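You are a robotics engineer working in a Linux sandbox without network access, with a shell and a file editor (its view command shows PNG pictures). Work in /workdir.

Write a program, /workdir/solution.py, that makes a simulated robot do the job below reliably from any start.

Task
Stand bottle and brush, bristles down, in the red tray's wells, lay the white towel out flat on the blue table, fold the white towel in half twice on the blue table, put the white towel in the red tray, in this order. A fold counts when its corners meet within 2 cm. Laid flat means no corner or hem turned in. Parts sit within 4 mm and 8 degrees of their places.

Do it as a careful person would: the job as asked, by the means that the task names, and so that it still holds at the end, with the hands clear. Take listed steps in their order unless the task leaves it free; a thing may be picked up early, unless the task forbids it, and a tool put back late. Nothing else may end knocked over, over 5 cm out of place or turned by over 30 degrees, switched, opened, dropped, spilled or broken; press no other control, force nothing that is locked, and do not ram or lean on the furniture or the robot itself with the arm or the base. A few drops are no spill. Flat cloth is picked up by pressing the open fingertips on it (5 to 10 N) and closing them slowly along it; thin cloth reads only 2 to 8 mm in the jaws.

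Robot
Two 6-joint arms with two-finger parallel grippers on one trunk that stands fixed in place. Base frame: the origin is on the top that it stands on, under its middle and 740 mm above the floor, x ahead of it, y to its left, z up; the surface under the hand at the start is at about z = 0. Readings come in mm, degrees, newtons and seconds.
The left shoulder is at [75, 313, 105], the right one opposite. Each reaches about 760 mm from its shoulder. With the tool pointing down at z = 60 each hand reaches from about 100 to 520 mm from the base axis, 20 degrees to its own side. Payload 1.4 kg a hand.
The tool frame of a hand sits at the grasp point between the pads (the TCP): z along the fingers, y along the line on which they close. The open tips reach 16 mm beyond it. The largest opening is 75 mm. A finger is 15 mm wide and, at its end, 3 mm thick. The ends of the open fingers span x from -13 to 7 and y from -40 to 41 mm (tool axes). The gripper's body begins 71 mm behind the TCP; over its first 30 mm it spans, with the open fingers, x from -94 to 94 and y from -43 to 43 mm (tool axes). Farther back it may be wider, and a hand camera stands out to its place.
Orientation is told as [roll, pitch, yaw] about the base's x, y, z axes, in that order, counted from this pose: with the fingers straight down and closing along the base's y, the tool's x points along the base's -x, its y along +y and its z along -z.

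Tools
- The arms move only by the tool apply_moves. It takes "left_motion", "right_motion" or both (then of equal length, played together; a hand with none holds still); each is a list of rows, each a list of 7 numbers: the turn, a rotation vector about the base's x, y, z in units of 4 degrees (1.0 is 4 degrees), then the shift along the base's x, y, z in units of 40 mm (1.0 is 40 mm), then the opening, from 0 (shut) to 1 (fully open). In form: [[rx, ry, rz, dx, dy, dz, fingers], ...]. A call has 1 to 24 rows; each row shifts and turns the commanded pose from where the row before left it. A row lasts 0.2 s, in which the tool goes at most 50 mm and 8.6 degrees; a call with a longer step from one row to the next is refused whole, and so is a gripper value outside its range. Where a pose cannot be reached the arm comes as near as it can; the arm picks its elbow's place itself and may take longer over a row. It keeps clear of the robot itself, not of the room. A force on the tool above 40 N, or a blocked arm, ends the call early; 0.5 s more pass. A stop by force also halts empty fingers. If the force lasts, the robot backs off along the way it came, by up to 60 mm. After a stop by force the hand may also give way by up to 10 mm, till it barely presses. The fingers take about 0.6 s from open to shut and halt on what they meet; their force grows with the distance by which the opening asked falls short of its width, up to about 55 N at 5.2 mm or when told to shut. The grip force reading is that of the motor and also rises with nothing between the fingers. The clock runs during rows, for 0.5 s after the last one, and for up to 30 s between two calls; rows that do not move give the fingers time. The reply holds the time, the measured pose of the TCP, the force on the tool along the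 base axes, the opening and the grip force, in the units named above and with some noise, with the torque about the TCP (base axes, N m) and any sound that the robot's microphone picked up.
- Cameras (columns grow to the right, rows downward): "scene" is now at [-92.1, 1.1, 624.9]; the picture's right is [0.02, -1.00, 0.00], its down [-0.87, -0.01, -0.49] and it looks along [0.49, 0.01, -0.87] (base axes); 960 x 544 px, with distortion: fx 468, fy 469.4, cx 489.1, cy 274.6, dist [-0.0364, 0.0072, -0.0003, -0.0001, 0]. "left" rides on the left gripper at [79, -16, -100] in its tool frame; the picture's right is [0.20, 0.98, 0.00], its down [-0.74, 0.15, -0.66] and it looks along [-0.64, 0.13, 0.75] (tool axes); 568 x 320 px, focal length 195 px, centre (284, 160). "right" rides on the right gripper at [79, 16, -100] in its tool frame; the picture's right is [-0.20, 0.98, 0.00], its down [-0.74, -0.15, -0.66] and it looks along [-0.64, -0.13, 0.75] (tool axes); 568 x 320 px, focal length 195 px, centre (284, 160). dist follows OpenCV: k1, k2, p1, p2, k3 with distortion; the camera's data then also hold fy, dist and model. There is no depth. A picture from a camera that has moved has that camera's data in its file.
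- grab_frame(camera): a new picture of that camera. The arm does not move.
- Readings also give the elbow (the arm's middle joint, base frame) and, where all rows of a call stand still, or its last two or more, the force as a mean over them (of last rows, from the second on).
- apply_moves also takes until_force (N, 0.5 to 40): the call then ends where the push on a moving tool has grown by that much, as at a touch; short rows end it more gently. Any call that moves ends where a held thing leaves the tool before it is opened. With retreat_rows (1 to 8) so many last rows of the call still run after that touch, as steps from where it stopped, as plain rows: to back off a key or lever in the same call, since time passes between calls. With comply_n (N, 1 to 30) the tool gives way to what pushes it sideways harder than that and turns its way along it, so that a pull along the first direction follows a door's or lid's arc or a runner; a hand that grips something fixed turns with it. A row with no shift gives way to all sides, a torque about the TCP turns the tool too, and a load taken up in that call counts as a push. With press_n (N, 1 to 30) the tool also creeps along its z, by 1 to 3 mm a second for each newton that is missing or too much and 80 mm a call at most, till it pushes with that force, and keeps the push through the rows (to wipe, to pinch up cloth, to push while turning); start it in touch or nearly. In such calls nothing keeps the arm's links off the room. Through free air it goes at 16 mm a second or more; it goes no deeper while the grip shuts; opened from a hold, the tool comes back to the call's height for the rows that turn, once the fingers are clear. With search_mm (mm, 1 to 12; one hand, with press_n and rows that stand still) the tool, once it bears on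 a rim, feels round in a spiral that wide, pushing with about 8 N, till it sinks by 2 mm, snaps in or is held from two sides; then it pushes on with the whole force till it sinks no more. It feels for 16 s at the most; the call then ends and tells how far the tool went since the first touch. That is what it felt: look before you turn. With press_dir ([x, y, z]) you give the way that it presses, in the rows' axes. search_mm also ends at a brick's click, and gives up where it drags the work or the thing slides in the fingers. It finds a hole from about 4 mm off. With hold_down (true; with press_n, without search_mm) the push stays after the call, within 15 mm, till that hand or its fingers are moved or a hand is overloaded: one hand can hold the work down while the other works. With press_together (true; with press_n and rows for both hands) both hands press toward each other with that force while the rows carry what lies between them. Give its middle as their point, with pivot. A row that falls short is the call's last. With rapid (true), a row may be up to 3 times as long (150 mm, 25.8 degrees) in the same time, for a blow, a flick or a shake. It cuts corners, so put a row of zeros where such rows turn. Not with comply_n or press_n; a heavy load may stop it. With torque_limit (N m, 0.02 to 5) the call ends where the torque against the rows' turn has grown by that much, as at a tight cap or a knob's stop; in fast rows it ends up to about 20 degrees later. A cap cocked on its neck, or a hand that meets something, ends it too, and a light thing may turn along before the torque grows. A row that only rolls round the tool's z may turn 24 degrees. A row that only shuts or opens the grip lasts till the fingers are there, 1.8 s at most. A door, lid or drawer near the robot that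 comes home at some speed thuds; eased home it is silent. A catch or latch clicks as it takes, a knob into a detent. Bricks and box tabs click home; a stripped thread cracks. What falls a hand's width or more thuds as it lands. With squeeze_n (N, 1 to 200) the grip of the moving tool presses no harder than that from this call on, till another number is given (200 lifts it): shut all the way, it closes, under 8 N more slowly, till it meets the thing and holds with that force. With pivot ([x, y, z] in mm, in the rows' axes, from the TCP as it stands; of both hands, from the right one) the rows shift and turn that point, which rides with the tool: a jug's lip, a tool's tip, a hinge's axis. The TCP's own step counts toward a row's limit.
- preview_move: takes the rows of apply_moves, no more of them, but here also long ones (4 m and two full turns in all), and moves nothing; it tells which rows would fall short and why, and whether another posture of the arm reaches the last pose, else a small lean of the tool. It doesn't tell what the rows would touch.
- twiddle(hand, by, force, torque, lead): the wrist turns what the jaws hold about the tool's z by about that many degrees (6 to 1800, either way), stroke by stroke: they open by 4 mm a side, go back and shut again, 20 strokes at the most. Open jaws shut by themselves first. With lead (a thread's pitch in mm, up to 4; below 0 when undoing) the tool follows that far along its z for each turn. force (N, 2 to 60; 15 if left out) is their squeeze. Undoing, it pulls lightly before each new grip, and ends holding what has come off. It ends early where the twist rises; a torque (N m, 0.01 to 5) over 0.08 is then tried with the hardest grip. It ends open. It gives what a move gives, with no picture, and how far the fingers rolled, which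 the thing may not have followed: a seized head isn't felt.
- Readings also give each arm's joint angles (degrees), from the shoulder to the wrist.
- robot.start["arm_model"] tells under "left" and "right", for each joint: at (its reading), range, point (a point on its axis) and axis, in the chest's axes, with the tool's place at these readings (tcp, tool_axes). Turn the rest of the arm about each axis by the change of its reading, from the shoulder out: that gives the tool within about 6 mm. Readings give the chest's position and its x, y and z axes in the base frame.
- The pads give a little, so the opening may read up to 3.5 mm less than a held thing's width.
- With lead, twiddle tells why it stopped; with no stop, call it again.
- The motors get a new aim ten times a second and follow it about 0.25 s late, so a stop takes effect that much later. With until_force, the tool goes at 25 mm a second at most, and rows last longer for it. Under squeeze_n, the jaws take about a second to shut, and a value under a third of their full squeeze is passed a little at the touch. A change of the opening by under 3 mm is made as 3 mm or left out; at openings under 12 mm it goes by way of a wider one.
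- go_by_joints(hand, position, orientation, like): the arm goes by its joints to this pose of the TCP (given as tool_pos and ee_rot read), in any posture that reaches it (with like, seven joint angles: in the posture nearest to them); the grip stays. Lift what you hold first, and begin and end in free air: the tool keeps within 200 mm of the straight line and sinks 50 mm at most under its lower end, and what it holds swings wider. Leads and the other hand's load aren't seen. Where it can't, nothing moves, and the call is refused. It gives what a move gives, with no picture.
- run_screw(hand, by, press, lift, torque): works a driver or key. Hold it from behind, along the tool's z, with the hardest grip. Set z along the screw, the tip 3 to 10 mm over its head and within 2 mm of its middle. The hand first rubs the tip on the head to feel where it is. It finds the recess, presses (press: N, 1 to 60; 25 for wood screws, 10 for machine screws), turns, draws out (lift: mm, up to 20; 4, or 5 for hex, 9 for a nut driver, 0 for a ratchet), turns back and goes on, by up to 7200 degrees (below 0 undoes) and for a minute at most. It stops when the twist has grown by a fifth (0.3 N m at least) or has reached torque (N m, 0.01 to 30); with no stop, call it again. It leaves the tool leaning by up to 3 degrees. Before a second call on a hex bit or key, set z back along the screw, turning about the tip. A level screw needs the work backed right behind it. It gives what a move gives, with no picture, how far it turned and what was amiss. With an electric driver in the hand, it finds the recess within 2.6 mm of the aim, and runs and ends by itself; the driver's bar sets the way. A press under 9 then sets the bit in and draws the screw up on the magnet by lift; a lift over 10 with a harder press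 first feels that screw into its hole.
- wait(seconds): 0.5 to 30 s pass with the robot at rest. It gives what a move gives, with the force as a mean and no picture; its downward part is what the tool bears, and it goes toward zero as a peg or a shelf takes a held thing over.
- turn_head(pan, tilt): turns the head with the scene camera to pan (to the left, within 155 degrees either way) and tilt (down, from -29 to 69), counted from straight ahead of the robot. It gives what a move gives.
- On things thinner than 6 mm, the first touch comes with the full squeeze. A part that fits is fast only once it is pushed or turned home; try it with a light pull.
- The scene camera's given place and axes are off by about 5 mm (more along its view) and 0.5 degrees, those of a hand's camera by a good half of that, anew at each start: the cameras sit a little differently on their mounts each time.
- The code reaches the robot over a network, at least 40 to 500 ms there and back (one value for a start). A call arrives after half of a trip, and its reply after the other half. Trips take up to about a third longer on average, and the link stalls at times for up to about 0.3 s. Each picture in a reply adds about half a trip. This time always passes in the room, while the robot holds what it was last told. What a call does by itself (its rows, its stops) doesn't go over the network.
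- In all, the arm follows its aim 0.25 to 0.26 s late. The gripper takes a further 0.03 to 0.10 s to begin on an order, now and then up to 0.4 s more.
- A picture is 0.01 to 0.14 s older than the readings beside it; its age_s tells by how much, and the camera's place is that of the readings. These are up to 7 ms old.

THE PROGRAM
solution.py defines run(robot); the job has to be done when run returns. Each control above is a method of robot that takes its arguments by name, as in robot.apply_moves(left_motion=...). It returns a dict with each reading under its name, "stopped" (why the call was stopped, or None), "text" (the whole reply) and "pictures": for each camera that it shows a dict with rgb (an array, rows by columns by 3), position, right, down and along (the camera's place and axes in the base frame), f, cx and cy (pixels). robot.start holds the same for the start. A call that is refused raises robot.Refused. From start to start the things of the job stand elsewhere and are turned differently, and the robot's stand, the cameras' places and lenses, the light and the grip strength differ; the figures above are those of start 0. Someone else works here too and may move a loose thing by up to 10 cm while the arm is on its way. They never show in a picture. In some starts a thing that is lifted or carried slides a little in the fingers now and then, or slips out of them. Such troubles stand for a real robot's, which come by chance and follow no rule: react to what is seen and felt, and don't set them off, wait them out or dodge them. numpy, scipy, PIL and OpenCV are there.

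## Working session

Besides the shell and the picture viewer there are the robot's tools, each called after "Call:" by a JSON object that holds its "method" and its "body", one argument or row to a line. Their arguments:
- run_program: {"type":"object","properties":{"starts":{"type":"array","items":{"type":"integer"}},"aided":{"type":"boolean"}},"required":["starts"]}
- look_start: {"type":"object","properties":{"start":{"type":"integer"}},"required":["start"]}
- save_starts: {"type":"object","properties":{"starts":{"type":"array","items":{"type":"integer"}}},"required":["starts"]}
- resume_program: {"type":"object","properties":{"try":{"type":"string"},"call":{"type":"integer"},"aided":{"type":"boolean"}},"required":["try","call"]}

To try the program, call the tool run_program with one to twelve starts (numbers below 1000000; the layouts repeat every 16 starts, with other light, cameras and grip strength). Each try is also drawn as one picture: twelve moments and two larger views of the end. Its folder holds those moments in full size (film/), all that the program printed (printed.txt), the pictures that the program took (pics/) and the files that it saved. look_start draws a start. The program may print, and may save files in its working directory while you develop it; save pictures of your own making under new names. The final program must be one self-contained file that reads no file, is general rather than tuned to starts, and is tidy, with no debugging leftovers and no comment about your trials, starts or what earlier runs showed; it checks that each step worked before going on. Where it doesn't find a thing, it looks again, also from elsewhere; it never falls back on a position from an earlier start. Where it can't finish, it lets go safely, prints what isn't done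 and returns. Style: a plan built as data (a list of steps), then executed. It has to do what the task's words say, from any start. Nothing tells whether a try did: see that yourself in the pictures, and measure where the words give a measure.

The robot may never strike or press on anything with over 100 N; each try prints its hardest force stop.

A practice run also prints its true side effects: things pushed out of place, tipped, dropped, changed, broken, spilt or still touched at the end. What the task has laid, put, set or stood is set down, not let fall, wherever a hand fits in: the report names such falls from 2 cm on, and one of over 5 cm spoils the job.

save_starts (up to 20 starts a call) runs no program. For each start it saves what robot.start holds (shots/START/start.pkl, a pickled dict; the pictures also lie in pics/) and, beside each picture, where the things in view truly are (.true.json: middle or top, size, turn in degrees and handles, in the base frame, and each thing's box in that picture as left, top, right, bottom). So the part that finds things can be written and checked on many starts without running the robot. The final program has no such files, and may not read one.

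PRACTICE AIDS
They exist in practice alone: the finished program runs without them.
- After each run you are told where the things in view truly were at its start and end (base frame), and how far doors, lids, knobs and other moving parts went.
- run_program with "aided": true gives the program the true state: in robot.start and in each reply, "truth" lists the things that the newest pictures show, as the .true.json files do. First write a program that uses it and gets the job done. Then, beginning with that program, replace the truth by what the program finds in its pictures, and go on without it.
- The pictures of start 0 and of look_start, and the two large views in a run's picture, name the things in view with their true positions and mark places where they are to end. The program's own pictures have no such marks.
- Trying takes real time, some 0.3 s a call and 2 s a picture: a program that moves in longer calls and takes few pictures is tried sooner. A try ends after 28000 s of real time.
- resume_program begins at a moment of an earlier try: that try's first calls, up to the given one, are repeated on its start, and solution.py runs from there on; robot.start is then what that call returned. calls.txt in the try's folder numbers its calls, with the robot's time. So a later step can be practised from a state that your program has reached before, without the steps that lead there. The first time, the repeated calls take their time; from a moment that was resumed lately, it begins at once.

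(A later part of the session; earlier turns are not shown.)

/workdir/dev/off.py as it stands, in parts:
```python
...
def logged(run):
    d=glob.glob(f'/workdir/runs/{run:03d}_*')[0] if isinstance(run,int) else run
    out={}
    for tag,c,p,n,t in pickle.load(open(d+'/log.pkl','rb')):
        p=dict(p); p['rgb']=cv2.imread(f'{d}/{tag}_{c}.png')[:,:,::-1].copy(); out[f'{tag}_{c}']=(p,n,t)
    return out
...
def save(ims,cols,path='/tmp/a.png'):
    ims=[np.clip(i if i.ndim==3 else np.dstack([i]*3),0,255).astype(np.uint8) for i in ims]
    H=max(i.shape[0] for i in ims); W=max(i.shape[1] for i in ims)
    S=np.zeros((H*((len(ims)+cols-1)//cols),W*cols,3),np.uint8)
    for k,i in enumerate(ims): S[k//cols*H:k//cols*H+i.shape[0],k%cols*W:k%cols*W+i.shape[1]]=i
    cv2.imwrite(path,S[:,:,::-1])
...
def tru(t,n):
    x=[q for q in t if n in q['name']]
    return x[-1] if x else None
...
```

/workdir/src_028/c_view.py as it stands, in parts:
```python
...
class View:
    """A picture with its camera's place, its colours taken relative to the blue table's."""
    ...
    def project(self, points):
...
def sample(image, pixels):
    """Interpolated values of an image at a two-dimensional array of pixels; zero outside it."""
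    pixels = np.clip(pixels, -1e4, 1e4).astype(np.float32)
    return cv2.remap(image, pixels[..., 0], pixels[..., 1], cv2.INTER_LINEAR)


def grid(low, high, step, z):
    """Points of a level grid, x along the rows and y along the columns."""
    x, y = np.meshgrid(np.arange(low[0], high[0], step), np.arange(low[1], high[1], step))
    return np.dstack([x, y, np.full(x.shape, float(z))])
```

Call:
{"method": "run_program", "body": {
  "starts": [1,4,6,9,7,8,11,14,15,0],
  "aided": true
}}

```text
start 1: the program ran to its end; ended at 387 s after 260 calls; force stops 0; side effects: none; picture: runs/029_start1/film.png
truly, at the start (base frame, mm): green spotter bottle middle [452.0, 267.0, 62.0], turned 42.0 degrees; tamping brush middle [479.0, 104.0, 53.0], turned 165.0 degrees; white towel middle [327.0, -183.0, 9.0], its own corners [[318.0, -276.0, 9.0], [557.0, -104.0, 18.0], [245.0, -23.0, 3.0], [141.0, -293.0, 3.0]], 67% lying open; blue table top [265.0, 10.0, 0.0], turned -90.0 degrees; red tray top [265.0, 168.0, 4.0], turned 90.0 degrees; red tray middle [265.0, 200.0, 18.0], turned 90.0 degrees; red carpet disc middle [291.0, -570.0, 24.0], turned 90.0 degrees; blue carpet disc middle [237.0, -570.0, 24.0], turned 90.0 degrees; disc stand middle [210.0, -570.0, 9.0], turned 90.0 degrees; green carpet disc middle [183.0, -570.0, 24.0], turned 90.0 degrees; clear press plate middle [255.0, 830.0, 20.0], turned 90.0 degrees; clear press plate middle [165.0, 830.0, 20.0], turned 90.0 degrees; plate board middle [165.0, 830.0, 9.0], turned 90.0 degrees; collecting vial middle [300.0, -665.0, 28.0], turned 90.0 degrees; yellow carpet disc middle [129.0, -570.0, 24.0], turned 90.0 degrees; clear press plate middle [75.0, 830.0, 20.0], turned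 90.0 degrees
truly, at the end (base frame, mm): green spotter bottle middle [220.0, 331.0, 66.0], turned -1.0 degrees; tamping brush middle [311.0, 332.0, 57.0], turned -90.0 degrees; white towel middle [308.0, -430.0, 29.0], its own corners [[373.0, -455.0, 3.0], [379.0, -454.0, 6.0], [345.0, -502.0, 28.0], [366.0, -460.0, 3.0]], 17% lying open; blue table top [265.0, 10.0, 0.0], turned -90.0 degrees; red tray top [265.0, 167.0, 4.0], turned 90.0 degrees; white extractor lid middle [65.0, -745.0, 21.0], turned 90.0 degrees; leaflet middle [-109.0, -870.0, 133.0], turned 90.0 degrees; collecting vial middle [144.0, -665.0, 28.0], turned 90.0 degrees; collecting vial middle [196.0, -665.0, 28.0], turned 90.0 degrees; residue extractor middle [222.0, -860.0, 46.0], turned 90.0 degrees; clear press plate middle [75.0, 830.0, 20.0], turned 90.0 degrees; yellow carpet disc middle [129.0, -570.0, 24.0], turned 90.0 degrees; collecting vial middle [248.0, -665.0, 28.0], turned 90.0 degrees; green carpet disc middle [183.0, -570.0, 24.0], turned 90.0 degrees; plate board middle [165.0, 830.0, 9.0], turned 90.0 degrees; disc stand middle [210.0, -570.0, 9.0], turned 90.0 degrees
check failed: fold the towel in half again
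check failed: fold the towel in half again
check failed: fold the towel in half again
Not done: fold the towel in half again; put the towel in the tray

start 4: the program ran to its end; ended at 464 s after 306 calls; force stops 0; side effects: none; picture: runs/029_start4/film.png
truly, at the start (base frame, mm): green spotter bottle middle [413.0, 335.0, 62.0], turned -110.0 degrees; tamping brush middle [459.0, 2.0, 53.0], turned 8.0 degrees; white towel middle [270.0, -149.0, 9.0], its own corners [[302.0, -236.0, 9.0], [442.0, 22.0, 19.0], [127.0, -39.0, 3.0], [149.0, -328.0, 3.0]], 67% lying open; blue table top [265.0, 10.0, 0.0], turned -90.0 degrees; red tray top [265.0, 168.0, 4.0], turned 90.0 degrees; red tray middle [265.0, 200.0, 18.0], turned 90.0 degrees; red carpet disc middle [291.0, -570.0, 24.0], turned 90.0 degrees; blue carpet disc middle [237.0, -570.0, 24.0], turned 90.0 degrees; disc stand middle [210.0, -570.0, 9.0], turned 90.0 degrees; green carpet disc middle [183.0, -570.0, 24.0], turned 90.0 degrees; clear press plate middle [255.0, 830.0, 20.0], turned 90.0 degrees; clear press plate middle [165.0, 830.0, 20.0], turned 90.0 degrees; plate board middle [165.0, 830.0, 9.0], turned 90.0 degrees; collecting vial middle [300.0, -665.0, 28.0], turned 90.0 degrees; yellow carpet disc middle [129.0, -570.0, 24.0], turned 90.0 degrees; collecting vial middle [248.0, -665.0, 28.0], turned 90.0 degrees
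truly, at the end (base frame, mm): green spotter bottle middle [221.0, 330.0, 66.0], turned -72.0 degrees; tamping brush middle [311.0, 331.0, 57.0], turned 90.0 degrees; white towel middle [247.0, 178.0, 17.0], its own corners [[329.0, 84.0, 9.0], [312.0, 81.0, 12.0], [318.0, 75.0, 17.0], [330.0, 87.0, 28.0]], 26% lying open; blue table top [265.0, 10.0, 0.0], turned -90.0 degrees; red tray top [265.0, 168.0, 4.0], turned 90.0 degrees; white extractor lid middle [65.0, -745.0, 21.0], turned 90.0 degrees; leaflet middle [-109.0, -870.0, 133.0], turned 90.0 degrees; collecting vial middle [144.0, -665.0, 28.0], turned 90.0 degrees; collecting vial middle [196.0, -665.0, 28.0], turned 90.0 degrees; clear press plate middle [75.0, 830.0, 20.0], turned 90.0 degrees; residue extractor middle [222.0, -860.0, 46.0], turned 90.0 degrees; yellow carpet disc middle [129.0, -570.0, 24.0], turned 90.0 degrees; collecting vial middle [248.0, -665.0, 28.0], turned 90.0 degrees; plate board middle [165.0, 830.0, 9.0], turned 90.0 degrees; green carpet disc middle [183.0, -570.0, 24.0], turned 90.0 degrees; disc stand middle [210.0, -570.0, 9.0], turned 90.0 degrees
check failed: lay the towel out flat
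check failed: lay the towel out flat

start 6: the program ran to its end; ended at 488 s after 267 calls; force stops 0; side effects: none; picture: runs/029_start6/film.png
truly, at the start (base frame, mm): green spotter bottle middle [431.0, 157.0, 62.0], turned 112.0 degrees; tamping brush middle [498.0, 232.0, 53.0], turned -131.0 degrees; white towel middle [336.0, -199.0, 9.0], its own corners [[324.0, -291.0, 9.0], [569.0, -129.0, 18.0], [260.0, -36.0, 3.0], [146.0, -302.0, 3.0]], 67% lying open; blue table top [265.0, 10.0, 0.0], turned -90.0 degrees; red tray top [265.0, 168.0, 4.0], turned 90.0 degrees; red tray middle [265.0, 200.0, 18.0], turned 90.0 degrees; red carpet disc middle [291.0, -570.0, 24.0], turned 90.0 degrees; blue carpet disc middle [237.0, -570.0, 24.0], turned 90.0 degrees; disc stand middle [210.0, -570.0, 9.0], turned 90.0 degrees; green carpet disc middle [183.0, -570.0, 24.0], turned 90.0 degrees; collecting vial middle [300.0, -665.0, 28.0], turned 90.0 degrees; yellow carpet disc middle [129.0, -570.0, 24.0], turned 90.0 degrees; collecting vial middle [248.0, -665.0, 28.0], turned 90.0 degrees; collecting vial middle [196.0, -665.0, 28.0], turned 90.0 degrees
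truly, at the end (base frame, mm): green spotter bottle middle [221.0, 331.0, 66.0], turned 92.0 degrees; tamping brush middle [310.0, 331.0, 57.0], turned -88.0 degrees; white towel middle [318.0, -417.0, 22.0], its own corners [[424.0, -434.0, 3.0], [373.0, -465.0, 47.0], [394.0, -469.0, 6.0], [396.0, -458.0, 3.0]], 20% lying open; blue table top [265.0, 10.0, 0.0], turned -90.0 degrees; red tray top [265.0, 168.0, 4.0], turned 90.0 degrees; white extractor lid middle [65.0, -745.0, 21.0], turned 90.0 degrees; leaflet middle [-109.0, -870.0, 133.0], turned 90.0 degrees; collecting vial middle [144.0, -665.0, 28.0], turned 90.0 degrees; collecting vial middle [196.0, -665.0, 28.0], turned 90.0 degrees; residue extractor middle [222.0, -860.0, 46.0], turned 90.0 degrees; yellow carpet disc middle [129.0, -570.0, 24.0], turned 90.0 degrees; collecting vial middle [248.0, -665.0, 28.0], turned 90.0 degrees; green carpet disc middle [183.0, -570.0, 24.0], turned 90.0 degrees; disc stand middle [210.0, -570.0, 9.0], turned 90.0 degrees; blue carpet disc middle [237.0, -570.0, 24.0], turned 90.0 degrees; collecting vial middle [300.0, -665.0, 28.0], turned 90.0 degrees
check failed: fold the towel in half again
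check failed: fold the towel in half again
check failed: fold the towel in half again
Not done: fold the towel in half again; put the towel in the tray

start 9: the program ran to its end; ended at 360 s after 260 calls; force stops 0; side effects: none; picture: runs/029_start9/film.png
truly, at the start (base frame, mm): green spotter bottle middle [423.0, 122.0, 62.0], turned -107.0 degrees; tamping brush middle [537.0, 190.0, 53.0], turned 138.0 degrees; white towel middle [300.0, -242.0, 9.0], its own corners [[330.0, -330.0, 9.0], [477.0, -75.0, 18.0], [160.0, -129.0, 3.0], [175.0, -418.0, 3.0]], 66% lying open; blue table top [265.0, 10.0, 0.0], turned -90.0 degrees; red tray top [265.0, 168.0, 4.0], turned 90.0 degrees; red tray middle [265.0, 200.0, 18.0], turned 90.0 degrees; red carpet disc middle [291.0, -570.0, 24.0], turned 90.0 degrees; blue carpet disc middle [237.0, -570.0, 24.0], turned 90.0 degrees; disc stand middle [210.0, -570.0, 9.0], turned 90.0 degrees; green carpet disc middle [183.0, -570.0, 24.0], turned 90.0 degrees; collecting vial middle [300.0, -665.0, 28.0], turned 90.0 degrees; yellow carpet disc middle [129.0, -570.0, 24.0], turned 90.0 degrees; collecting vial middle [248.0, -665.0, 28.0], turned 90.0 degrees; collecting vial middle [196.0, -665.0, 28.0], turned 90.0 degrees
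truly, at the end (base frame, mm): green spotter bottle middle [221.0, 332.0, 66.0], turned -125.0 degrees; tamping brush middle [311.0, 331.0, 57.0], turned 90.0 degrees; white towel middle [272.0, 163.0, 16.0], its own corners [[335.0, 61.0, 13.0], [327.0, 54.0, 7.0], [359.0, 77.0, 18.0], [336.0, 53.0, 17.0]], 29% lying open; blue table top [265.0, 10.0, 0.0], turned -90.0 degrees; red tray top [265.0, 168.0, 4.0], turned 90.0 degrees; white extractor lid middle [65.0, -745.0, 21.0], turned 90.0 degrees; collecting vial middle [144.0, -665.0, 28.0], turned 90.0 degrees; leaflet middle [-109.0, -870.0, 133.0], turned 90.0 degrees; collecting vial middle [196.0, -665.0, 28.0], turned 90.0 degrees; clear press plate middle [75.0, 830.0, 20.0], turned 90.0 degrees; yellow carpet disc middle [129.0, -570.0, 24.0], turned 90.0 degrees; residue extractor middle [222.0, -860.0, 46.0], turned 90.0 degrees; collecting vial middle [248.0, -665.0, 28.0], turned 90.0 degrees; green carpet disc middle [183.0, -570.0, 24.0], turned 90.0 degrees; plate board middle [165.0, 830.0, 9.0], turned 90.0 degrees; disc stand middle [210.0, -570.0, 9.0], turned 90.0 degrees

start 7: the program ran to its end; ended at 231 s after 142 calls; force stops 0; side effects: none; picture: runs/029_start7/film.png
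truly, at the start (base frame, mm): green spotter bottle middle [450.0, 3.0, 62.0], turned 151.0 degrees; tamping brush middle [516.0, 230.0, 53.0], turned -33.0 degrees; white towel middle [265.0, -324.0, 9.0], its own corners [[280.0, -415.0, 9.0], [468.0, -189.0, 18.0], [146.0, -188.0, 3.0], [112.0, -476.0, 3.0]], 67% lying open; blue table top [265.0, -90.0, 0.0], turned -90.0 degrees; red tray top [265.0, 68.0, 4.0], turned 90.0 degrees; red tray middle [265.0, 100.0, 18.0], turned 90.0 degrees; red carpet disc middle [291.0, -670.0, 24.0], turned 90.0 degrees; blue carpet disc middle [237.0, -670.0, 24.0], turned 90.0 degrees; disc stand middle [210.0, -670.0, 9.0], turned 90.0 degrees; green carpet disc middle [183.0, -670.0, 24.0], turned 90.0 degrees
truly, at the end (base frame, mm): green spotter bottle middle [220.0, 231.0, 66.0], turned 112.0 degrees; tamping brush middle [310.0, 231.0, 57.0], turned -88.0 degrees; white towel middle [265.0, -324.0, 9.0], its own corners [[280.0, -415.0, 9.0], [468.0, -189.0, 18.0], [146.0, -188.0, 3.0], [112.0, -476.0, 3.0]], 67% lying open; blue table top [265.0, -90.0, 0.0], turned -90.0 degrees; red tray top [265.0, 67.0, 4.0], turned 90.0 degrees; white extractor lid middle [65.0, -845.0, 21.0], turned 90.0 degrees; collecting vial middle [144.0, -765.0, 28.0], turned 90.0 degrees; yellow carpet disc middle [129.0, -670.0, 24.0], turned 90.0 degrees; collecting vial middle [196.0, -765.0, 28.0], turned 90.0 degrees; leaflet middle [-109.0, -970.0, 133.0], turned 90.0 degrees; green carpet disc middle [183.0, -670.0, 24.0], turned 90.0 degrees; collecting vial middle [248.0, -765.0, 28.0], turned 90.0 degrees; disc stand middle [210.0, -670.0, 9.0], turned 90.0 degrees; blue carpet disc middle [237.0, -670.0, 24.0], turned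 90.0 degrees; residue extractor middle [222.0, -960.0, 46.0], turned 90.0 degrees; collecting vial middle [300.0, -765.0, 28.0], turned 90.0 degrees
lay the towel out flat: the towel has been moved
check failed: lay the towel out flat
lay the towel out flat: the towel has been moved
check failed: lay the towel out flat
lay the towel out flat: the towel has been moved
check failed: lay the towel out flat
lay the towel out flat: the towel has been moved
check failed: lay the towel out flat
lay the towel out flat: the towel has been moved
check failed: lay the towel out flat
lay the towel out flat: the towel has been moved
check failed: lay the towel out flat
lay the towel out flat: the towel has been moved
check failed: lay the towel out flat
lay the towel out flat: the towel has been moved
check failed: lay the towel out flat
Not done: lay the towel out flat; fold the towel in half; draw the folded towel in line with the tray; fold the towel in half again; put the towel in the tray

start 8: the program ran to its end; ended at 428 s after 260 calls; force stops 0; side effects: none; picture: runs/029_start8/film.png
truly, at the start (base frame, mm): green spotter bottle middle [464.0, 70.0, 62.0], turned -161.0 degrees; tamping brush middle [482.0, 248.0, 53.0], turned 1.0 degrees; white towel middle [281.0, -312.0, 9.0], its own corners [[329.0, -391.0, 9.0], [418.0, -111.0, 18.0], [119.0, -232.0, 3.0], [197.0, -511.0, 3.0]], 66% lying open; blue table top [265.0, -90.0, 0.0], turned -90.0 degrees; red tray top [265.0, 68.0, 4.0], turned 90.0 degrees; red tray middle [265.0, 100.0, 18.0], turned 90.0 degrees; red carpet disc middle [291.0, -670.0, 24.0], turned 90.0 degrees; blue carpet disc middle [237.0, -670.0, 24.0], turned 90.0 degrees; disc stand middle [210.0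, -670.0, 9.0], turned 90.0 degrees; green carpet disc middle [183.0, -670.0, 24.0], turned 90.0 degrees
truly, at the end (base frame, mm): green spotter bottle middle [221.0, 230.0, 66.0], turned -120.0 degrees; tamping brush middle [311.0, 231.0, 57.0], turned 90.0 degrees; white towel middle [249.0, 77.0, 16.0], its own corners [[320.0, -22.0, 13.0], [314.0, -28.0, 7.0], [343.0, -8.0, 17.0], [317.0, -23.0, 19.0]], 28% lying open; blue table top [265.0, -90.0, 0.0], turned -90.0 degrees; red tray top [265.0, 67.0, 4.0], turned 90.0 degrees; clear press plate middle [75.0, 730.0, 20.0], turned 90.0 degrees; collecting vial middle [144.0, -765.0, 28.0], turned 90.0 degrees; white extractor lid middle [65.0, -845.0, 21.0], turned 90.0 degrees; yellow carpet disc middle [129.0, -670.0, 24.0], turned 90.0 degrees; plate board middle [165.0, 730.0, 9.0], turned 90.0 degrees; collecting vial middle [196.0, -765.0, 28.0], turned 90.0 degrees; green carpet disc middle [183.0, -670.0, 24.0], turned 90.0 degrees; disc stand middle [210.0, -670.0, 9.0], turned 90.0 degrees; collecting vial middle [248.0, -765.0, 28.0], turned 90.0 degrees; clear press plate middle [255.0, 730.0, 20.0], turned 90.0 degrees; blue carpet disc middle [237.0, -670.0, 24.0], turned 90.0 degrees

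start 11: the program ran to its end; ended at 466 s after 257 calls; force stops 0; side effects: none; picture: runs/029_start11/film.png
truly, at the start (base frame, mm): green spotter bottle middle [423.0, 241.0, 62.0], turned -60.0 degrees; tamping brush middle [512.0, 304.0, 53.0], turned 76.0 degrees; white towel middle [294.0, -281.0, 9.0], its own corners [[349.0, -356.0, 9.0], [411.0, -68.0, 18.0], [125.0, -217.0, 3.0], [230.0, -487.0, 3.0]], 67% lying open; blue table top [265.0, -40.0, 0.0], turned -90.0 degrees; red tray top [265.0, 118.0, 4.0], turned 90.0 degrees; red tray middle [265.0, 150.0, 18.0], turned 90.0 degrees; red carpet disc middle [291.0, -620.0, 24.0], turned 90.0 degrees; blue carpet disc middle [237.0, -620.0, 24.0], turned 90.0 degrees; disc stand middle [210.0, -620.0, 9.0], turned 90.0 degrees; green carpet disc middle [183.0, -620.0, 24.0], turned 90.0 degrees; yellow carpet disc middle [129.0, -620.0, 24.0], turned 90.0 degrees; collecting vial middle [300.0, -715.0, 28.0], turned 90.0 degrees
truly, at the end (base frame, mm): green spotter bottle middle [220.0, 282.0, 66.0], turned -17.0 degrees; tamping brush middle [310.0, 281.0, 57.0], turned 88.0 degrees; white towel middle [253.0, 130.0, 17.0], its own corners [[323.0, 37.0, 12.0], [340.0, 44.0, 7.0], [324.0, 23.0, 23.0], [320.0, 31.0, 15.0]], 29% lying open; blue table top [265.0, -40.0, 0.0], turned -90.0 degrees; red tray top [265.0, 118.0, 4.0], turned 90.0 degrees; white extractor lid middle [65.0, -795.0, 21.0], turned 90.0 degrees; collecting vial middle [144.0, -715.0, 28.0], turned 90.0 degrees; leaflet middle [-109.0, -920.0, 133.0], turned 90.0 degrees; yellow carpet disc middle [129.0, -620.0, 24.0], turned 90.0 degrees; collecting vial middle [196.0, -715.0, 28.0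], turned 90.0 degrees; plate board middle [165.0, 780.0, 9.0], turned 90.0 degrees; green carpet disc middle [183.0, -620.0, 24.0], turned 90.0 degrees; collecting vial middle [248.0, -715.0, 28.0], turned 90.0 degrees; clear press plate middle [255.0, 780.0, 20.0], turned 90.0 degrees; residue extractor middle [222.0, -910.0, 46.0], turned 90.0 degrees; disc stand middle [210.0, -620.0, 9.0], turned 90.0 degrees
stand the bottle in its well: the bottle was stopped on its way
check failed: stand the bottle in its well

start 14: the program ran to its end; ended at 338 s after 222 calls; force stops 0; side effects: none; picture: runs/029_start14/film.png
truly, at the start (base frame, mm): green spotter bottle middle [414.0, 442.0, 62.0], turned -119.0 degrees; tamping brush middle [508.0, 315.0, 53.0], turned 20.0 degrees; white towel middle [238.0, -129.0, 9.0], its own corners [[279.0, -212.0, 9.0], [391.0, 60.0, 18.0], [83.0, -36.0, 3.0], [138.0, -321.0, 3.0]], 67% lying open; blue table top [265.0, 60.0, 0.0], turned -90.0 degrees; red tray top [265.0, 218.0, 4.0], turned 90.0 degrees; red carpet disc middle [291.0, -520.0, 24.0], turned 90.0 degrees; red tray middle [265.0, 250.0, 18.0], turned 90.0 degrees; blue carpet disc middle [237.0, -520.0, 24.0], turned 90.0 degrees; disc stand middle [210.0, -520.0, 9.0], turned 90.0 degrees; green carpet disc middle [183.0, -520.0, 24.0], turned 90.0 degrees; collecting vial middle [300.0, -615.0, 28.0], turned 90.0 degrees; yellow carpet disc middle [129.0, -520.0, 24.0], turned 90.0 degrees; collecting vial middle [248.0, -615.0, 28.0], turned 90.0 degrees; clear press plate middle [165.0, 880.0, 20.0], turned 90.0 degrees; clear press plate middle [255.0, 880.0, 20.0], turned 90.0 degrees; plate board middle [165.0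, 880.0, 9.0], turned 90.0 degrees
truly, at the end (base frame, mm): green spotter bottle middle [220.0, 381.0, 66.0], turned -80.0 degrees; tamping brush middle [311.0, 382.0, 57.0], turned 90.0 degrees; white towel middle [252.0, 227.0, 16.0], its own corners [[317.0, 124.0, 14.0], [328.0, 129.0, 7.0], [339.0, 146.0, 23.0], [337.0, 134.0, 10.0]], 28% lying open; blue table top [265.0, 60.0, 0.0], turned -90.0 degrees; red tray top [265.0, 218.0, 4.0], turned 90.0 degrees; leaflet middle [-109.0, -820.0, 133.0], turned 90.0 degrees; white extractor lid middle [65.0, -695.0, 21.0], turned 90.0 degrees; residue extractor middle [222.0, -810.0, 46.0], turned 90.0 degrees; collecting vial middle [196.0, -615.0, 28.0], turned 90.0 degrees; clear press plate middle [75.0, 880.0, 20.0], turned 90.0 degrees; collecting vial middle [248.0, -615.0, 28.0], turned 90.0 degrees; plate board middle [165.0, 880.0, 9.0], turned 90.0 degrees; green carpet disc middle [183.0, -520.0, 24.0], turned 90.0 degrees; collecting vial middle [300.0, -615.0, 28.0], turned 90.0 degrees; disc stand middle [210.0, -520.0, 9.0], turned 90.0 degrees; blue carpet disc middle [237.0, -520.0, 24.0], turned 90.0 degrees

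start 15: the program ran to its end; ended at 383 s after 264 calls; force stops 0; side effects: none; picture: runs/029_start15/film.png
truly, at the start (base frame, mm): green spotter bottle middle [537.0, 229.0, 62.0], turned -44.0 degrees; tamping brush middle [499.0, 307.0, 53.0], turned 177.0 degrees; white towel middle [246.0, -147.0, 9.0], its own corners [[295.0, -226.0, 9.0], [380.0, 56.0, 18.0], [83.0, -69.0, 3.0], [165.0, -348.0, 3.0]], 67% lying open; blue table top [265.0, 110.0, 0.0], turned -90.0 degrees; red tray top [265.0, 268.0, 4.0], turned 90.0 degrees; red tray middle [265.0, 300.0, 18.0], turned 90.0 degrees; red carpet disc middle [291.0, -470.0, 24.0], turned 90.0 degrees; disc stand middle [210.0, -470.0, 9.0], turned 90.0 degrees; green carpet disc middle [183.0, -470.0, 24.0], turned 90.0 degrees; collecting vial middle [300.0, -565.0, 28.0], turned 90.0 degrees; collecting vial middle [248.0, -565.0, 28.0], turned 90.0 degrees; yellow carpet disc middle [129.0, -470.0, 24.0], turned 90.0 degrees; collecting vial middle [196.0, -565.0, 28.0], turned 90.0 degrees; collecting vial middle [144.0, -565.0, 28.0], turned 90.0 degrees
truly, at the end (base frame, mm): green spotter bottle middle [220.0, 431.0, 66.0], turned -50.0 degrees; tamping brush middle [310.0, 431.0, 57.0], turned -90.0 degrees; white towel middle [296.0, -327.0, 25.0], its own corners [[387.0, -337.0, 13.0], [385.0, -321.0, 27.0], [376.0, -366.0, 3.0], [387.0, -351.0, 8.0]], 19% lying open; blue table top [265.0, 110.0, 0.0], turned -90.0 degrees; red tray top [265.0, 268.0, 4.0], turned 90.0 degrees; leaflet middle [-109.0, -770.0, 133.0], turned 90.0 degrees; white extractor lid middle [65.0, -645.0, 21.0], turned 90.0 degrees; residue extractor middle [222.0, -760.0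, 46.0], turned 90.0 degrees; collecting vial middle [144.0, -565.0, 28.0], turned 90.0 degrees; collecting vial middle [196.0, -565.0, 28.0], turned 90.0 degrees; collecting vial middle [248.0, -565.0, 28.0], turned 90.0 degrees; yellow carpet disc middle [129.0, -470.0, 24.0], turned 90.0 degrees; green carpet disc middle [183.0, -470.0, 24.0], turned 90.0 degrees; collecting vial middle [300.0, -565.0, 28.0], turned 90.0 degrees; disc stand middle [210.0, -470.0, 9.0], turned 90.0 degrees; blue carpet disc middle [237.0, -470.0, 24.0], turned 90.0 degrees
check failed: fold the towel in half again
check failed: fold the towel in half again
check failed: fold the towel in half again
Not done: fold the towel in half again; put the towel in the tray

start 0: the program ran to its end; ended at 370 s after 218 calls; force stops 0; side effects: none; picture: runs/029_start0/film.png
truly, at the start (base frame, mm): green spotter bottle middle [471.0, 396.0, 62.0], turned 180.0 degrees; tamping brush middle [511.0, 201.0, 53.0], turned -144.0 degrees; white towel middle [343.0, -215.0, 9.0], its own corners [[350.0, -307.0, 9.0], [555.0, -96.0, 18.0], [234.0, -71.0, 3.0], [179.0, -355.0, 3.0]], 67% lying open; blue table top [265.0, 10.0, 0.0], turned -90.0 degrees; red tray top [265.0, 168.0, 4.0], turned 90.0 degrees; red tray middle [265.0, 200.0, 18.0], turned 90.0 degrees; red carpet disc middle [291.0, -570.0, 24.0], turned 90.0 degrees; blue carpet disc middle [237.0, -570.0, 24.0], turned 90.0 degrees; clear press plate middle [255.0, 830.0, 20.0], turned 90.0 degrees; disc stand middle [210.0, -570.0, 9.0], turned 90.0 degrees; clear press plate middle [165.0, 830.0, 20.0], turned 90.0 degrees; green carpet disc middle [183.0, -570.0, 24.0], turned 90.0 degrees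; plate board middle [165.0, 830.0, 9.0], turned 90.0 degrees; collecting vial middle [300.0, -665.0, 28.0], turned 90.0 degrees; yellow carpet disc middle [129.0, -570.0, 24.0], turned 90.0 degrees; collecting vial middle [248.0, -665.0, 28.0], turned 90.0 degrees
truly, at the end (base frame, mm): green spotter bottle middle [221.0, 331.0, 66.0], turned -148.0 degrees; tamping brush middle [311.0, 331.0, 57.0], turned -91.0 degrees; white towel middle [256.0, 163.0, 16.0], its own corners [[334.0, 74.0, 14.0], [337.0, 75.0, 8.0], [323.0, 64.0, 28.0], [327.0, 54.0, 7.0]], 28% lying open; blue table top [265.0, 10.0, 0.0], turned -90.0 degrees; red tray top [265.0, 168.0, 4.0], turned 90.0 degrees; white extractor lid middle [65.0, -745.0, 21.0], turned 90.0 degrees; leaflet middle [-109.0, -870.0, 133.0], turned 90.0 degrees; collecting vial middle [144.0, -665.0, 28.0], turned 90.0 degrees; collecting vial middle [196.0, -665.0, 28.0], turned 90.0 degrees; residue extractor middle [222.0, -860.0, 46.0], turned 90.0 degrees; yellow carpet disc middle [129.0, -570.0, 24.0], turned 90.0 degrees; collecting vial middle [248.0, -665.0, 28.0], turned 90.0 degrees; green carpet disc middle [183.0, -570.0, 24.0], turned 90.0 degrees; disc stand middle [210.0, -570.0, 9.0], turned 90.0 degrees; blue carpet disc middle [237.0, -570.0, 24.0], turned 90.0 degrees; collecting vial middle [300.0, -665.0, 28.0], turned 90.0 degrees
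```

```bash
cd /workdir && python3 dev/sum.py 029 flat; echo; python3 dev/sum.py 029 f1; echo; python3 dev/sum.py 029 f2 | cut -c1-420; grep -h ' size ' runs/029_start{1,6,15}/notes.txt
```

```text
  0 lay 2.4/2.4 open0.99 T top13 nr220,-438 nl191,-16| 
  1 lay 2.6/1.8 open1.0 T top15 nr216,-418 nl227,3| 
  4 lay 4.5/2.4 open0.9 F top30 nr214,-416 nl252,4| smo  open0.93 F top32 nr183,-440 nl184,-19| lay 2.4/2.4 open1.0 T top9 nr508,-444 nl507,-27| 
  6 lay 2.9/2.2 open1.0 T top10 nr208,-413 nl221,8| 
  7 ???  open0.67 F top42 nr280,-415 nl112,-476| ???  open0.67 F top42 nr280,-415 nl112,-476| ???  open0.67 F top42 nr280,-415 nl112,-476| ???  open0.67 F top42 nr280,-415 nl112,-476| ???  open0.67 F top42 nr280,-415 nl112,-476| ???  open0.67 F top42 nr280,-415 nl112,-476| ???  open0.67 F top42 nr280,-415 nl112,-476| ???  open0.67 F top42 nr280,-415 nl112,-476| 
  8 lay 4.3/2.4 open1.0 T top8 nr209,-517 nl225,-95| 
  9 lay 2.6/2.4 open1.0 T top12 nr211,-438 nl200,-17| 
 11 lay 4.3/2.4 open1.0 T top7 nr207,-472 nl226,-50| 
 14 lay 7.8/3.1 open0.98 T top8 nr252,-377 nl261,41| 
 15 lay 3.8/2.2 open1.0 T top8 nr254,-318 nl239,102| 

  0 F1 o2.7/2.4 over L-14,-9,14 R-16,-7,15 => L(1,-6,12) R(-6,-4,9) bot L-9,1 R0,1 lean 9,-10| 
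  1 F1 o2.0/2.4 over L-20,-2,18 R-19,-5,10 => L(-8,-9,10) R(-6,-3,10) bot L0,0 R0,1 lean 7,-8| 
  4 F1 o2.4/2.4 over L21,1,-10 R29,-2,-16 => L(7,5,-3) R(16,2,-9) bot L14,-4 R13,-4 lean 10,-10| 
  6 F1 o2.6/2.2 over L-15,-1,13 R-19,-4,15 => L(1,-6,12) R(-9,-3,13) bot L1,2 R3,2 lean 13,-8| 
  7 
  8 F1 o2.4/2.4 over L-35,4,9 R-13,5,17 => L(-15,-4,12) R(4,7,12) bot L0,5 R-3,-2 lean 30,-25| 
  9 F1 o2.2/2.6 over L-27,6,16 R-17,6,14 => L(-13,1,12) R(1,7,13) bot L1,1 R-2,-2 lean 9,-7| 
 11 F1 o2.3/2.4 over L-24,-10,9 R-18,2,14 => L(-6,-18,13) R(-14,3,16) bot L-4,6 R0,-1 lean 30,-26| 
 14 F1 o2.3/2.3 over L-15,-3,14 R-25,-6,16 => L(-1,-7,14) R(-13,-4,13) bot L-1,0 R-1,0 lean 8,-6| 
 15 F1 o2.2/2.8 over L-14,-5,15 R-14,-6,24 => L(0,-9,11) R(11,3,8) bot L-1,-1 R0,-1 lean 2,-2| 

  0 D L(-1,-5) R(-6,-4) c2 336,-18 c1 330,-436| g40 F2 o6.1 c0(-5,-3) c2(-19,-6) c3(-19,-24) S31| ST o6.8 c0(-3,-1) c2(-14,-11) c3(-10,-21) S23 c1 337,75,8| 
  1 D L(-8,-9) R(-6,-3) c2 341,-17 c1 335,-437| g22 F2 o5.7 c0(-5,-3) c2(-4,0) c3(-14,-7) S16| g22 F2 o4.2 c0(-7,-3) c2(-1,-2) c3(-17,-5) S18| g22 F2 o7.5 c0(-6,-1) c2(-34,-48) c3(-13,-6) S59| check failed: fold the towel in half again; check failed: fold the towel in half again; check failed: fold the towel in half again; Not done: fold the towel in half again; put the towel in the tray
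  4 D L(7,4) R(16,1) c2 339,-26 c1 322,-443| g40 F2 o4.2 c0(16,1) c2(2,-13) c3(13,-3) S20| ST o9.0 c0(17,3) c2(6,-6) c3(18,6) S19 c1 312,81,12| check failed: lay the towel out flat; check failed: lay the towel out flat
  6 D L(1,-7) R(-11,-4) c2 341,-20 c1 336,-440| g22 F2 o3.8 c0(-10,-3) c2(-15,5) c3(-15,-5) S16| g22 F2 o6.1 c0(-11,-2) c2(-5,6) c3(-15,-3) S15| g22 F2 o2.6 c0(51,31) c2(21,-4) c3(23,7) S60| check failed: fold the towel in half again; check failed: fold the towel in half again; check failed: fold the towel in half again; Not done: fold the towel in half again; put the towel in the tray
  7 lay the towel out flat: the towel has been moved; check failed: lay the towel out flat; lay the towel out flat: the towel has been moved; check failed: lay the towel out flat; lay the towel out flat: the towel has been moved; check failed: lay the towel out flat; lay the towel out flat: the towel ha
  8 D L(-16,-5) R(4,7) c2 346,-124 c1 324,-543| g22 F2 o4.1 c0(6,5) c2(22,6) c3(-1,-2) S24| ST o8.4 c0(6,6) c2(29,20) c3(3,5) S35 c1 314,-28,7| 
  9 D L(-14,1) R(2,7) c2 340,-26 c1 327,-444| g22 F2 o4.2 c0(5,7) c2(28,15) c3(7,-5) S32| ST o8.8 c0(8,7) c2(32,23) c3(9,-1) S39 c1 327,54,7| 
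 11 D L(-8,-17) R(-15,2) c2 346,-72 c1 331,-492| g40 F2 o6.3 c0(-13,0) c2(-19,-15) c3(-16,-8) S24| ST o8.2 c0(-17,-7) c2(-16,-21) c3(-20,-13) S26 c1 340,44,7| stand the bottle in its well: the bottle was stopped on its way; check failed: stand the bottle in its well
 14 D L(-1,-6) R(-13,-4) c2 339,29 c1 327,-391| g40 F2 o3.9 c0(-13,-3) c2(4,8) c3(3,-5) S20| ST o8.6 c0(-11,-5) c2(11,17) c3(9,5) S31 c1 328,129,7| 
 15 D L(-1,-10) R(10,2) c2 336,80 c1 320,-340| g22 F2 o5.7 c0(9,1) c2(-5,0) c3(-3,-6) S14| g22 F2 o8.3 c0(5,-5) c2(-15,-10) c3(-11,-11) S21| g22 F2 o6.4 c0(2,-16) c2(-9,-45) c3(2,-30) S46| check failed: fold the towel in half again; check failed: fold the towel in half again; check failed: fold the towel in half again; Not done: fold the towel in half again; put the towel in the tray
 227.6 size [423.7 430.9] [141.1 150.8]
 301.2 size [228.9 214.8] [155.7  55.1]
 346.1 size [121.2  63.6] [169.1 150.5]
 386.4 size [ 74.6 139.3] [107.8 101.5]
 288.4 size [417.8 417.5] [148.4 145.8]
 378.9 size [226.  212.1] [148.4  42.2]
 435.3 size [115.2  67. ] [157.2 146.9]
 486.2 size [24.1 45.8] [212.9 192.4]
 232.8 size [424.2 412. ] [152.3 145.4]
 302.2 size [228.  210.8] [154.6  39. ]
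 347.5 size [102.9  72.5] [163.  161.2]
 383.0 size [ 66.5 115.2] [118.8 168.6]
```

```bash
cd /workdir && cat src/h_towel.py src/f_cell.py
```

```text
# ---------------------------------------------------------------- seeing the towel

TOWEL_LENGTH, TOWEL_WIDTH = 420.0, 295.0


class Towel:
    """The towel's outline on the table, clockwise from above, as the scene camera sees it."""

    def __init__(self, outline):
        outline = outline[::-1] if cv2.contourArea(outline[:, :2].astype(np.float32), True) > 0 else outline
        self.outline = along_loop(outline, outline[:, :2], 1.0)[0]
        flat = self.outline[:, :2].astype(np.float32)
        self.area = cv2.contourArea(flat)
        self.ahead = heading(wrapped(cv2.minAreaRect(flat)[2], 90))
        self.left = left_of(self.ahead)
        self.far, self.near = ({hand: self.corner(way * self.ahead + side * self.left)[0]
                                for hand, side in zip(HANDS, (1, -1))} for way in (1, -1))

    def corner(self, direction):
        """The outline's outermost point toward a direction, and the ways along the outline from it."""
        index = int(np.argmax(self.outline @ direction))
        run = lambda steps: np.take(self.outline, index + steps, 0, mode="wrap")
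        return (at_height(run(0), 0), *(level(run(way * 110) - run(way * 20)) for way in (1, -1)))

    def edge(self, inside, direction):
        """Where the outline lies from a point within it toward a direction."""
        offsets = self.outline - at_height(inside, self.outline[0, 2])
        beside = (abs(offsets @ left_of(direction)) < 12) & (offsets @ direction > 0)
        if not beside.any():
            raise Trouble("the towel has not the shape that it should have")
        return at_height(inside, 0) + direction * np.median(offsets[beside] @ direction)

    def moved(self, shift):
        return Towel(self.outline + shift)

    def lengths(self):
        """From left to right, at the near and at the far edge."""
        return np.array([span(row["left"] - row["right"]) for row in (self.near, self.far)])

    def depths(self):
        """From near to far, at the left and at the right end."""
        return np.array([span(self.far[hand] - self.near[hand]) for hand in HANDS])

    def is_flat(self):
        """A turned-in corner or hem, or a ruck, shortens a side or takes from the area."""
        return (self.area > 0.957 * TOWEL_LENGTH * TOWEL_WIDTH and max(np.ptp(self.lengths()), np.ptp(self.depths())) < 20
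                and 0.95 < self.depths().min() / self.lengths().max() * TOWEL_LENGTH / TOWEL_WIDTH < 1.1)


def find_towel(view, table):
    points = grid(table[0] + [40, 2], table[1] + [25, 0], 1.0, 5)
    bright = sample(view.mask("white") * (view.light > 0.25), view.project(points)) > 0.5
    patches = blobs(cv2.morphologyEx(bright.astype(np.uint8), cv2.MORPH_OPEN, np.ones((3, 3))), 8000)
    if not patches:
        return None
    contour = max(cv2.findContours(patches[0].astype(np.uint8), cv2.RETR_EXTERNAL, cv2.CHAIN_APPROX_NONE)[0], key=len)
    contour = cv2.approxPolyDP(contour, 1.0, True)[:, 0]
    return Towel(points[contour[:, 1], contour[:, 0]])


def survey_towel(cell, park=True):
    return cell.survey(lambda view: find_towel(view, cell.table), "towel", park)


def still_there(cell, towel):
    """Make sure that the bare table does not show where the towel lay."""
    view, middle = cell.look("scene"), towel.outline.mean(0)
    inside = towel.outline[None] + 9 * np.array([level(middle - point) for point in towel.outline])
    bare = sample(view.mask("table") * (1 - view.mask("white")) * (view.light > -0.35), view.project(inside))
    NOTE('still there', round(float(bare.mean()), 3))
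    if bare.mean() > 0.12:
        raise Trouble("the towel has been moved")


def seen_by_hand(cell, hand, towel, spot, beyond=None):
    """Where a spot of the towel's outline lies for a hand, and by how much that hand must turn to be true to it.

    The hand's picture is matched with the outline; with beyond, only what lies that way from the fingertips.
    """
    view, half, slack = cell.look(hand), 70, 40
    marks = view.mask("white") - view.mask("table") * (1 - view.mask("white"))
    around = grid(spot - half - slack, spot + half + slack - 0.5, 1.0, 0)
    known = np.where(over_table(around, cell.table, 0), -1, around[..., 1] < cell.table[0, 1]).astype(np.float32)
    cv2.fillPoly(known, [np.round(towel.outline[:, :2] - around[0, 0, :2]).astype(np.int32)], 1)
    window = grid((-half, -half), (half, half), 1.0, 4)
    steps = -grid((-slack, -slack), (slack + 1, slack + 1), 1.0, 0)
    seen = spot
    for _ in range(2):
        fits = []
        for twist in range(-10, 11, 2):
            points = seen + window @ turn(UP * twist).T
            weight = np.exp(-np.sum(window[..., :2] ** 2, 2) / 2 / 34 ** 2)
            if beyond is not None:
                weight *= (points - view.on_plane(view.project(cell.rig.fingertips(hand)), 4)) @ beyond > 8
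            patch = (sample(marks, view.project(points)) * weight).astype(np.float32)
            match = cv2.matchTemplate(known, patch, cv2.TM_CCORR) / (abs(patch).sum() + 1e-6)
            places = seen + steps @ turn(UP * twist).T
            merit = match - 3e-5 * np.sum((places - spot) ** 2, 2) - 1e-4 * twist ** 2
            best = np.unravel_index(np.argmax(merit), merit.shape)
            fits.append((merit[best], match[best], places[best], twist))
        _, agreement, seen, twist = max(fits, key=lambda fit: fit[0])
    NOTE('hand sees', hand, spot, seen - spot, twist, round(agreement, 2))
    if agreement < 0.72:
        raise Trouble("the towel is not where it was")
    tool = at_height(cell.rig.position(hand), 0)
    return tool + turn(-UP * twist) @ (seen - tool), twist


# ---------------------------------------------------------------- the workplace

class Cell:
    """The robot with its cameras, and what it has last seen of the table and the tray."""

    def __init__(self, robot):
        self.robot, self.rig = robot, Rig(robot)
        self.camera_offsets = {hand: camera_offset(View(robot.start["pictures"][hand]), self.rig.position(hand),
                                                   self.rig.rotation(hand), self.rig.opening(hand)) for hand in HANDS}
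        self.table = self.tray = None
        self.head = None
        self.smoothed = False
        self.tray_shift = np.zeros(3)

    def look(self, camera):
        picture = self.robot.grab_frame(camera=camera)["pictures"][camera]
        return View(picture, self.rig.rotation(camera) @ self.camera_offsets[camera] if camera in HANDS else 0.0)

    def park(self, hands=HANDS):
        """Swing the arms out to the sides, where they hide nothing."""
        goals = {hand: (ARM_FOOT[hand] + radius * heading(angle) + 190 * UP, facing(angle))
                 for hand, radius, angle in (("left", 350, 92), ("right", 460, -94)) if hand in hands}
        goals = {hand: goal for hand, goal in goals.items() if span(goal[0] - self.rig.position(hand)) > 30}
        if goals:
            self.rig.travel(goals)

    def survey(self, finder, name, park=True):
        """What finder makes of the scene camera's picture; the head turns elsewhere while it finds nothing."""
        if park:
            self.park()
        for head in ((0, 55), (25, 45), (-25, 45), (0, 66)):
            if head != self.head:
                self.robot.turn_head(pan=head[0], tilt=head[1])
                self.head = head
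            view = self.look("scene")
            if self.table is None:
                self.table = find_table(view)
            self.tray = find_tray(view) or self.tray
            found = finder(view) if self.table is not None and self.tray else None
            if found is not None:
                return found
        raise Trouble(f"the {name} is not to be seen")

    def in_tray(self, point):
        return self.tray[0] + self.tray[1] @ point
```

```bash
cd /workdir && cat dev/off.py | head -40; grep -n -A22 'STEP fold_across' runs/029_start1/notes.txt | head -30 | cut -c1-260; grep -h 'still there' runs/029_start*/notes.txt | awk '{print $NF}' | sort -n | tr '\n' ' '
```

```text
import sys,pickle,json,glob,os
NOTE=print
for f in sorted(os.path.basename(x)[:-3] for x in glob.glob('/workdir/src/[a-y]_*.py')):
    if os.path.exists(f'/workdir/src/{f}.py'): exec(open(f'/workdir/src/{f}.py').read())
np.set_printoptions(suppress=True, precision=1, linewidth=200)
def logged(run):
    d=glob.glob(f'/workdir/runs/{run:03d}_*')[0] if isinstance(run,int) else run
    out={}
    for tag,c,p,n,t in pickle.load(open(d+'/log.pkl','rb')):
        p=dict(p); p['rgb']=cv2.imread(f'{d}/{tag}_{c}.png')[:,:,::-1].copy(); out[f'{tag}_{c}']=(p,n,t)
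    return out
def shot(s):
    d=pickle.load(open(f'/workdir/shots/{s}/start.pkl','rb'))
    return d,json.load(open(f'/workdir/shots/{s}/pics/000_scene.true.json'))['things']
def save(ims,cols,path='/tmp/a.png'):
    ims=[np.clip(i if i.ndim==3 else np.dstack([i]*3),0,255).astype(np.uint8) for i in ims]
    H=max(i.shape[0] for i in ims); W=max(i.shape[1] for i in ims)
    S=np.zeros((H*((len(ims)+cols-1)//cols),W*cols,3),np.uint8)
    for k,i in enumerate(ims): S[k//cols*H:k//cols*H+i.shape[0],k%cols*W:k%cols*W+i.shape[1]]=i
    cv2.imwrite(path,S[:,:,::-1])
def overlay(view,items,box=None,k=2):
    im=cv2.resize(view.rgb,None,fx=k,fy=k,interpolation=cv2.INTER_CUBIC).copy()
    for shape,p,R in items:
        for q in (view.project(shape.edges(view,p,R)[0])+.5)*k-.5:
            if abs(q).max()<1e4: im[int(np.clip(round(q[1]),0,im.shape[0]-1)),int(np.clip(round(q[0]),0,im.shape[1]-1))]=(255,255,0)
    return im if box is None else im[box[1]*k:box[3]*k,box[0]*k:box[2]*k]
def tru(t,n):
    x=[q for q in t if n in q['name']]
    return x[-1] if x else None
def hand(n,h='left'):
    return np.array(n[h+'_tool_pos'],float),Rotation.from_euler('xyz',n[h+'_ee_rot'],degrees=True).as_matrix()@FINGERS_DOWN
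85: 258.0 STEP fold_across
86- 258.0 look 039 scene  [[329, -440, 17], [335, -437, 8], [341, -17, 3], [333, -26, 13]] top 19.0 open 0.54
87- 265.2 look 040 right  [[329, -440, 17], [335, -437, 8], [341, -17, 3], [333, -26, 13]] top 19.0 open 0.54
88- 265.2 hand sees right [ 319.1 -450.2    0. ] [-9.2  6.7  0. ] 2 0.91
89- 270.4 look 041 scene  [[329, -440, 17], [335, -437, 8], [341, -17, 3], [333, -26, 13]] top 19.0 open 0.54
90- 270.4 still there 0.0
91- 270.4 look 042 right  [[329, -440, 17], [335, -437, 8], [341, -17, 3], [333, -26, 13]] top 19.0 open 0.54
92- 270.4 hand sees right [323.2 -23.4   0. ] [-7.3  7.8  0. ] 2 0.99
93- 276.3 pressed R [318.1, -15.6, 22.5] [-9.1, 0.4, 0.8] F[1.5, 3.1, 6.4] o42.0 g0.0 
94- 281.3 pinched R [314.0, -33.3, 30.5] [-9.2, 0.9, 1.0] F[-3.9, -3.8, 0.2] o5.7 g8.7 
95- 281.3 held [  0.4 -20.4  14.7]
96- 281.3 look 043 scene  [[334, -433, 18], [340, -429, 8], [331, -35, 12], [329, -35, 25]] top 25.0 open 0.52
97- 281.3 grip 22
98- 292.1 over R [306.5, -439.7, 40.6] [36.7, -6.6, 0.7] F[1.3, -0.1, 1.0] o5.5 g8.2 
99- 292.1 tips [ 310.8 -430.1   28.2] [ 310.2 -443.2    0. ]
100- 292.1 look 044 right  [[331, -445, 12], [336, -442, 8], [327, -430, 33], [324, -437, 39]] top 48.0 open 0.27
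101- 292.1 look 045 scene  [[331, -445, 12], [336, -442, 8], [327, -430, 33], [324, -437, 39]] top 48.0 open 0.27
102- 301.2 look 046 scene  [[331, -445, 10], [336, -442, 6], [332, -442, 22], [322, -449, 12]] top 47.0 open 0.27
103- 301.2 size [228.9 214.8] [155.7  55.1]
104: 301.2 STEP fold_across
105- 301.2 look 047 scene  [[331, -445, 10], [336, -442, 6], [332, -442, 22], [322, -449, 12]] top 47.0 open 0.27
106- 308.6 look 048 right  [[331, -445, 10], [336, -442, 6], [332, -442, 22], [322, -449, 12]] top 47.0 open 0.27
107- 308.6 hand sees right [ 328.4 -463.8    0. ] [-12.7   5.5   0. ] 4 0.78
108- 313.3 look 049 scene  [[331, -445, 10], [336, -442, 6], [332, -442, 22], [322, -449, 12]] top 47.0 open 0.27
109- 313.3 still there 0.0
110- 313.3 look 050 right  [[331, -445, 10], [336, -442, 6], [332, -442, 22], [322, -449, 12]] top 47.0 open 0.27
111- 313.3 hand sees right [ 347.9 -245.2    0. ] [-7.  8.  0.] 0 0.99
112- 321.7 pressed R [341.4, -241.0, 20.0] [-8.8, 0.3, 7.9] F[0.7, 0.4, 4.4] o41.6 g0.1 
113- 327.2 pinched R [339.8, -257.6, 27.8] [-9.0, 1.3, 8.0] F[-1.7, 0.4, -2.1] o4.2 g57.4 
114- 327.2 held [  1.9 -22.5  11.9]
0.0 0.0 0.0 0.0 0.0 0.0 0.0 0.0 0.0 0.0 0.0 0.0 0.0 0.0 0.0 0.0 0.0 0.0 0.0 0.0 0.0 0.0 0.0 0.0 0.0 0.0 0.0 0.0 0.0 0.0 0.0 0.0 0.0 0.0 0.0 0.0 0.0 0.0 0.0 0.0 0.0 0.0 0.0 0.0 0.0 0.0 0.005 0.012 0.016 0.031 0.151 0.152 0.152 0.153 0.153 0.154 0.154 0.154 
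```

```bash
cd /workdir && cat > /tmp/v.py <<'E'
exec(open('dev/off.py').read())
ims=[]
for s in (1,6,15,8,9,14):
    d=f'/workdir/runs/029_start{s}'; L=logged(d)
    ls=open(d+'/notes.txt').read().split('STEP fold_across')[1].split('\n')
    tags=[l.split()[2] for l in ls if ' look ' in l and ' scene' in l]
    p,n,t=L[tags[-1]+'_scene']; v=View(p); c=np.array(tru(t,'towel')['own_corners'])
    g=grid(c[1]+[-190,-50,0],c[1]+[50,250,0],0.8,8)
    ims.append(np.dstack([sample(v.rgb[...,k].astype(np.float32),v.project(g)) for k in range(3)]))
save(ims,3)
E
python3 /tmp/v.py
```

```text
(no output)
```

View /tmp/a.png

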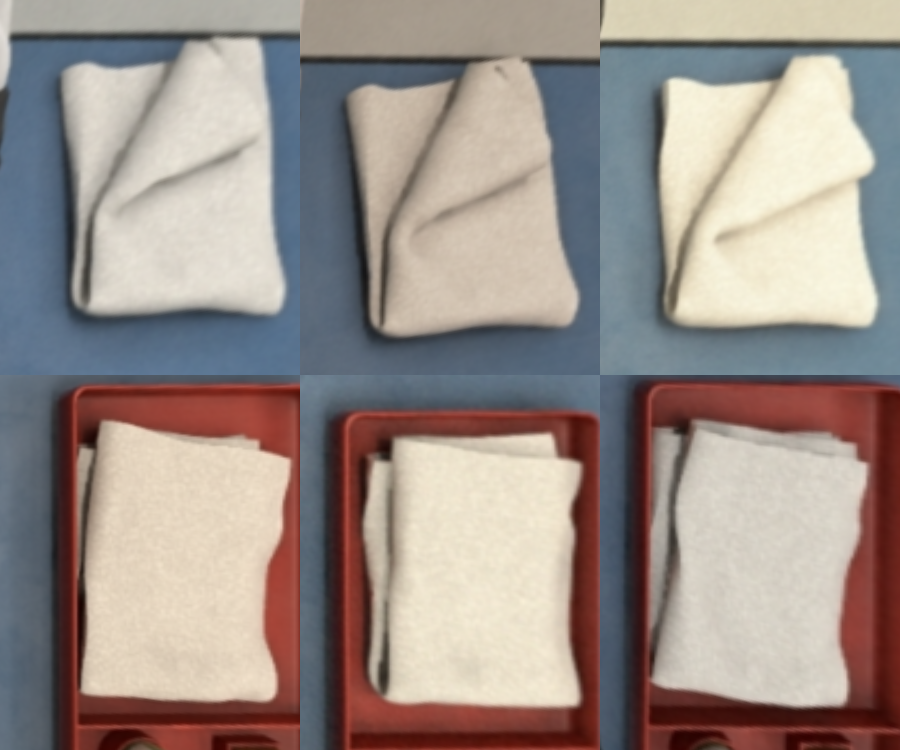

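```bash
cd /workdir && cat > dev/ov1.py <<'E'
exec(open('dev/off.py').read())
run=sys.argv[1]; ims=[]
for s in sys.argv[2:]:
    d=f'/workdir/runs/{run}_start{s}'; L=logged(d)
    ls=open(d+'/notes.txt').read().split('STEP fold_away')[1].split('STEP')[0].split(' over ')[1].split('\n')
    for h in ('left','right'):
        tag=[l.split()[2] for l in ls if ' look ' in l and ' '+h in l][0]
        p,n,t=L[tag+'_'+h]; v=View(p); c=np.array(tru(t,'towel')['own_corners'])
        im=cv2.resize(v.rgb,None,fx=2,fy=2,interpolation=cv2.INTER_CUBIC)
        ims.append(im[150:520,330:810].copy())
        cv2.putText(ims[-1],f'{s} {h}',(5,20),0,.7,(255,255,0),2)
save(ims,4)
E
python3 dev/ov1.py 029 0 8 9 11 14 15
```

```text
(no output)
```

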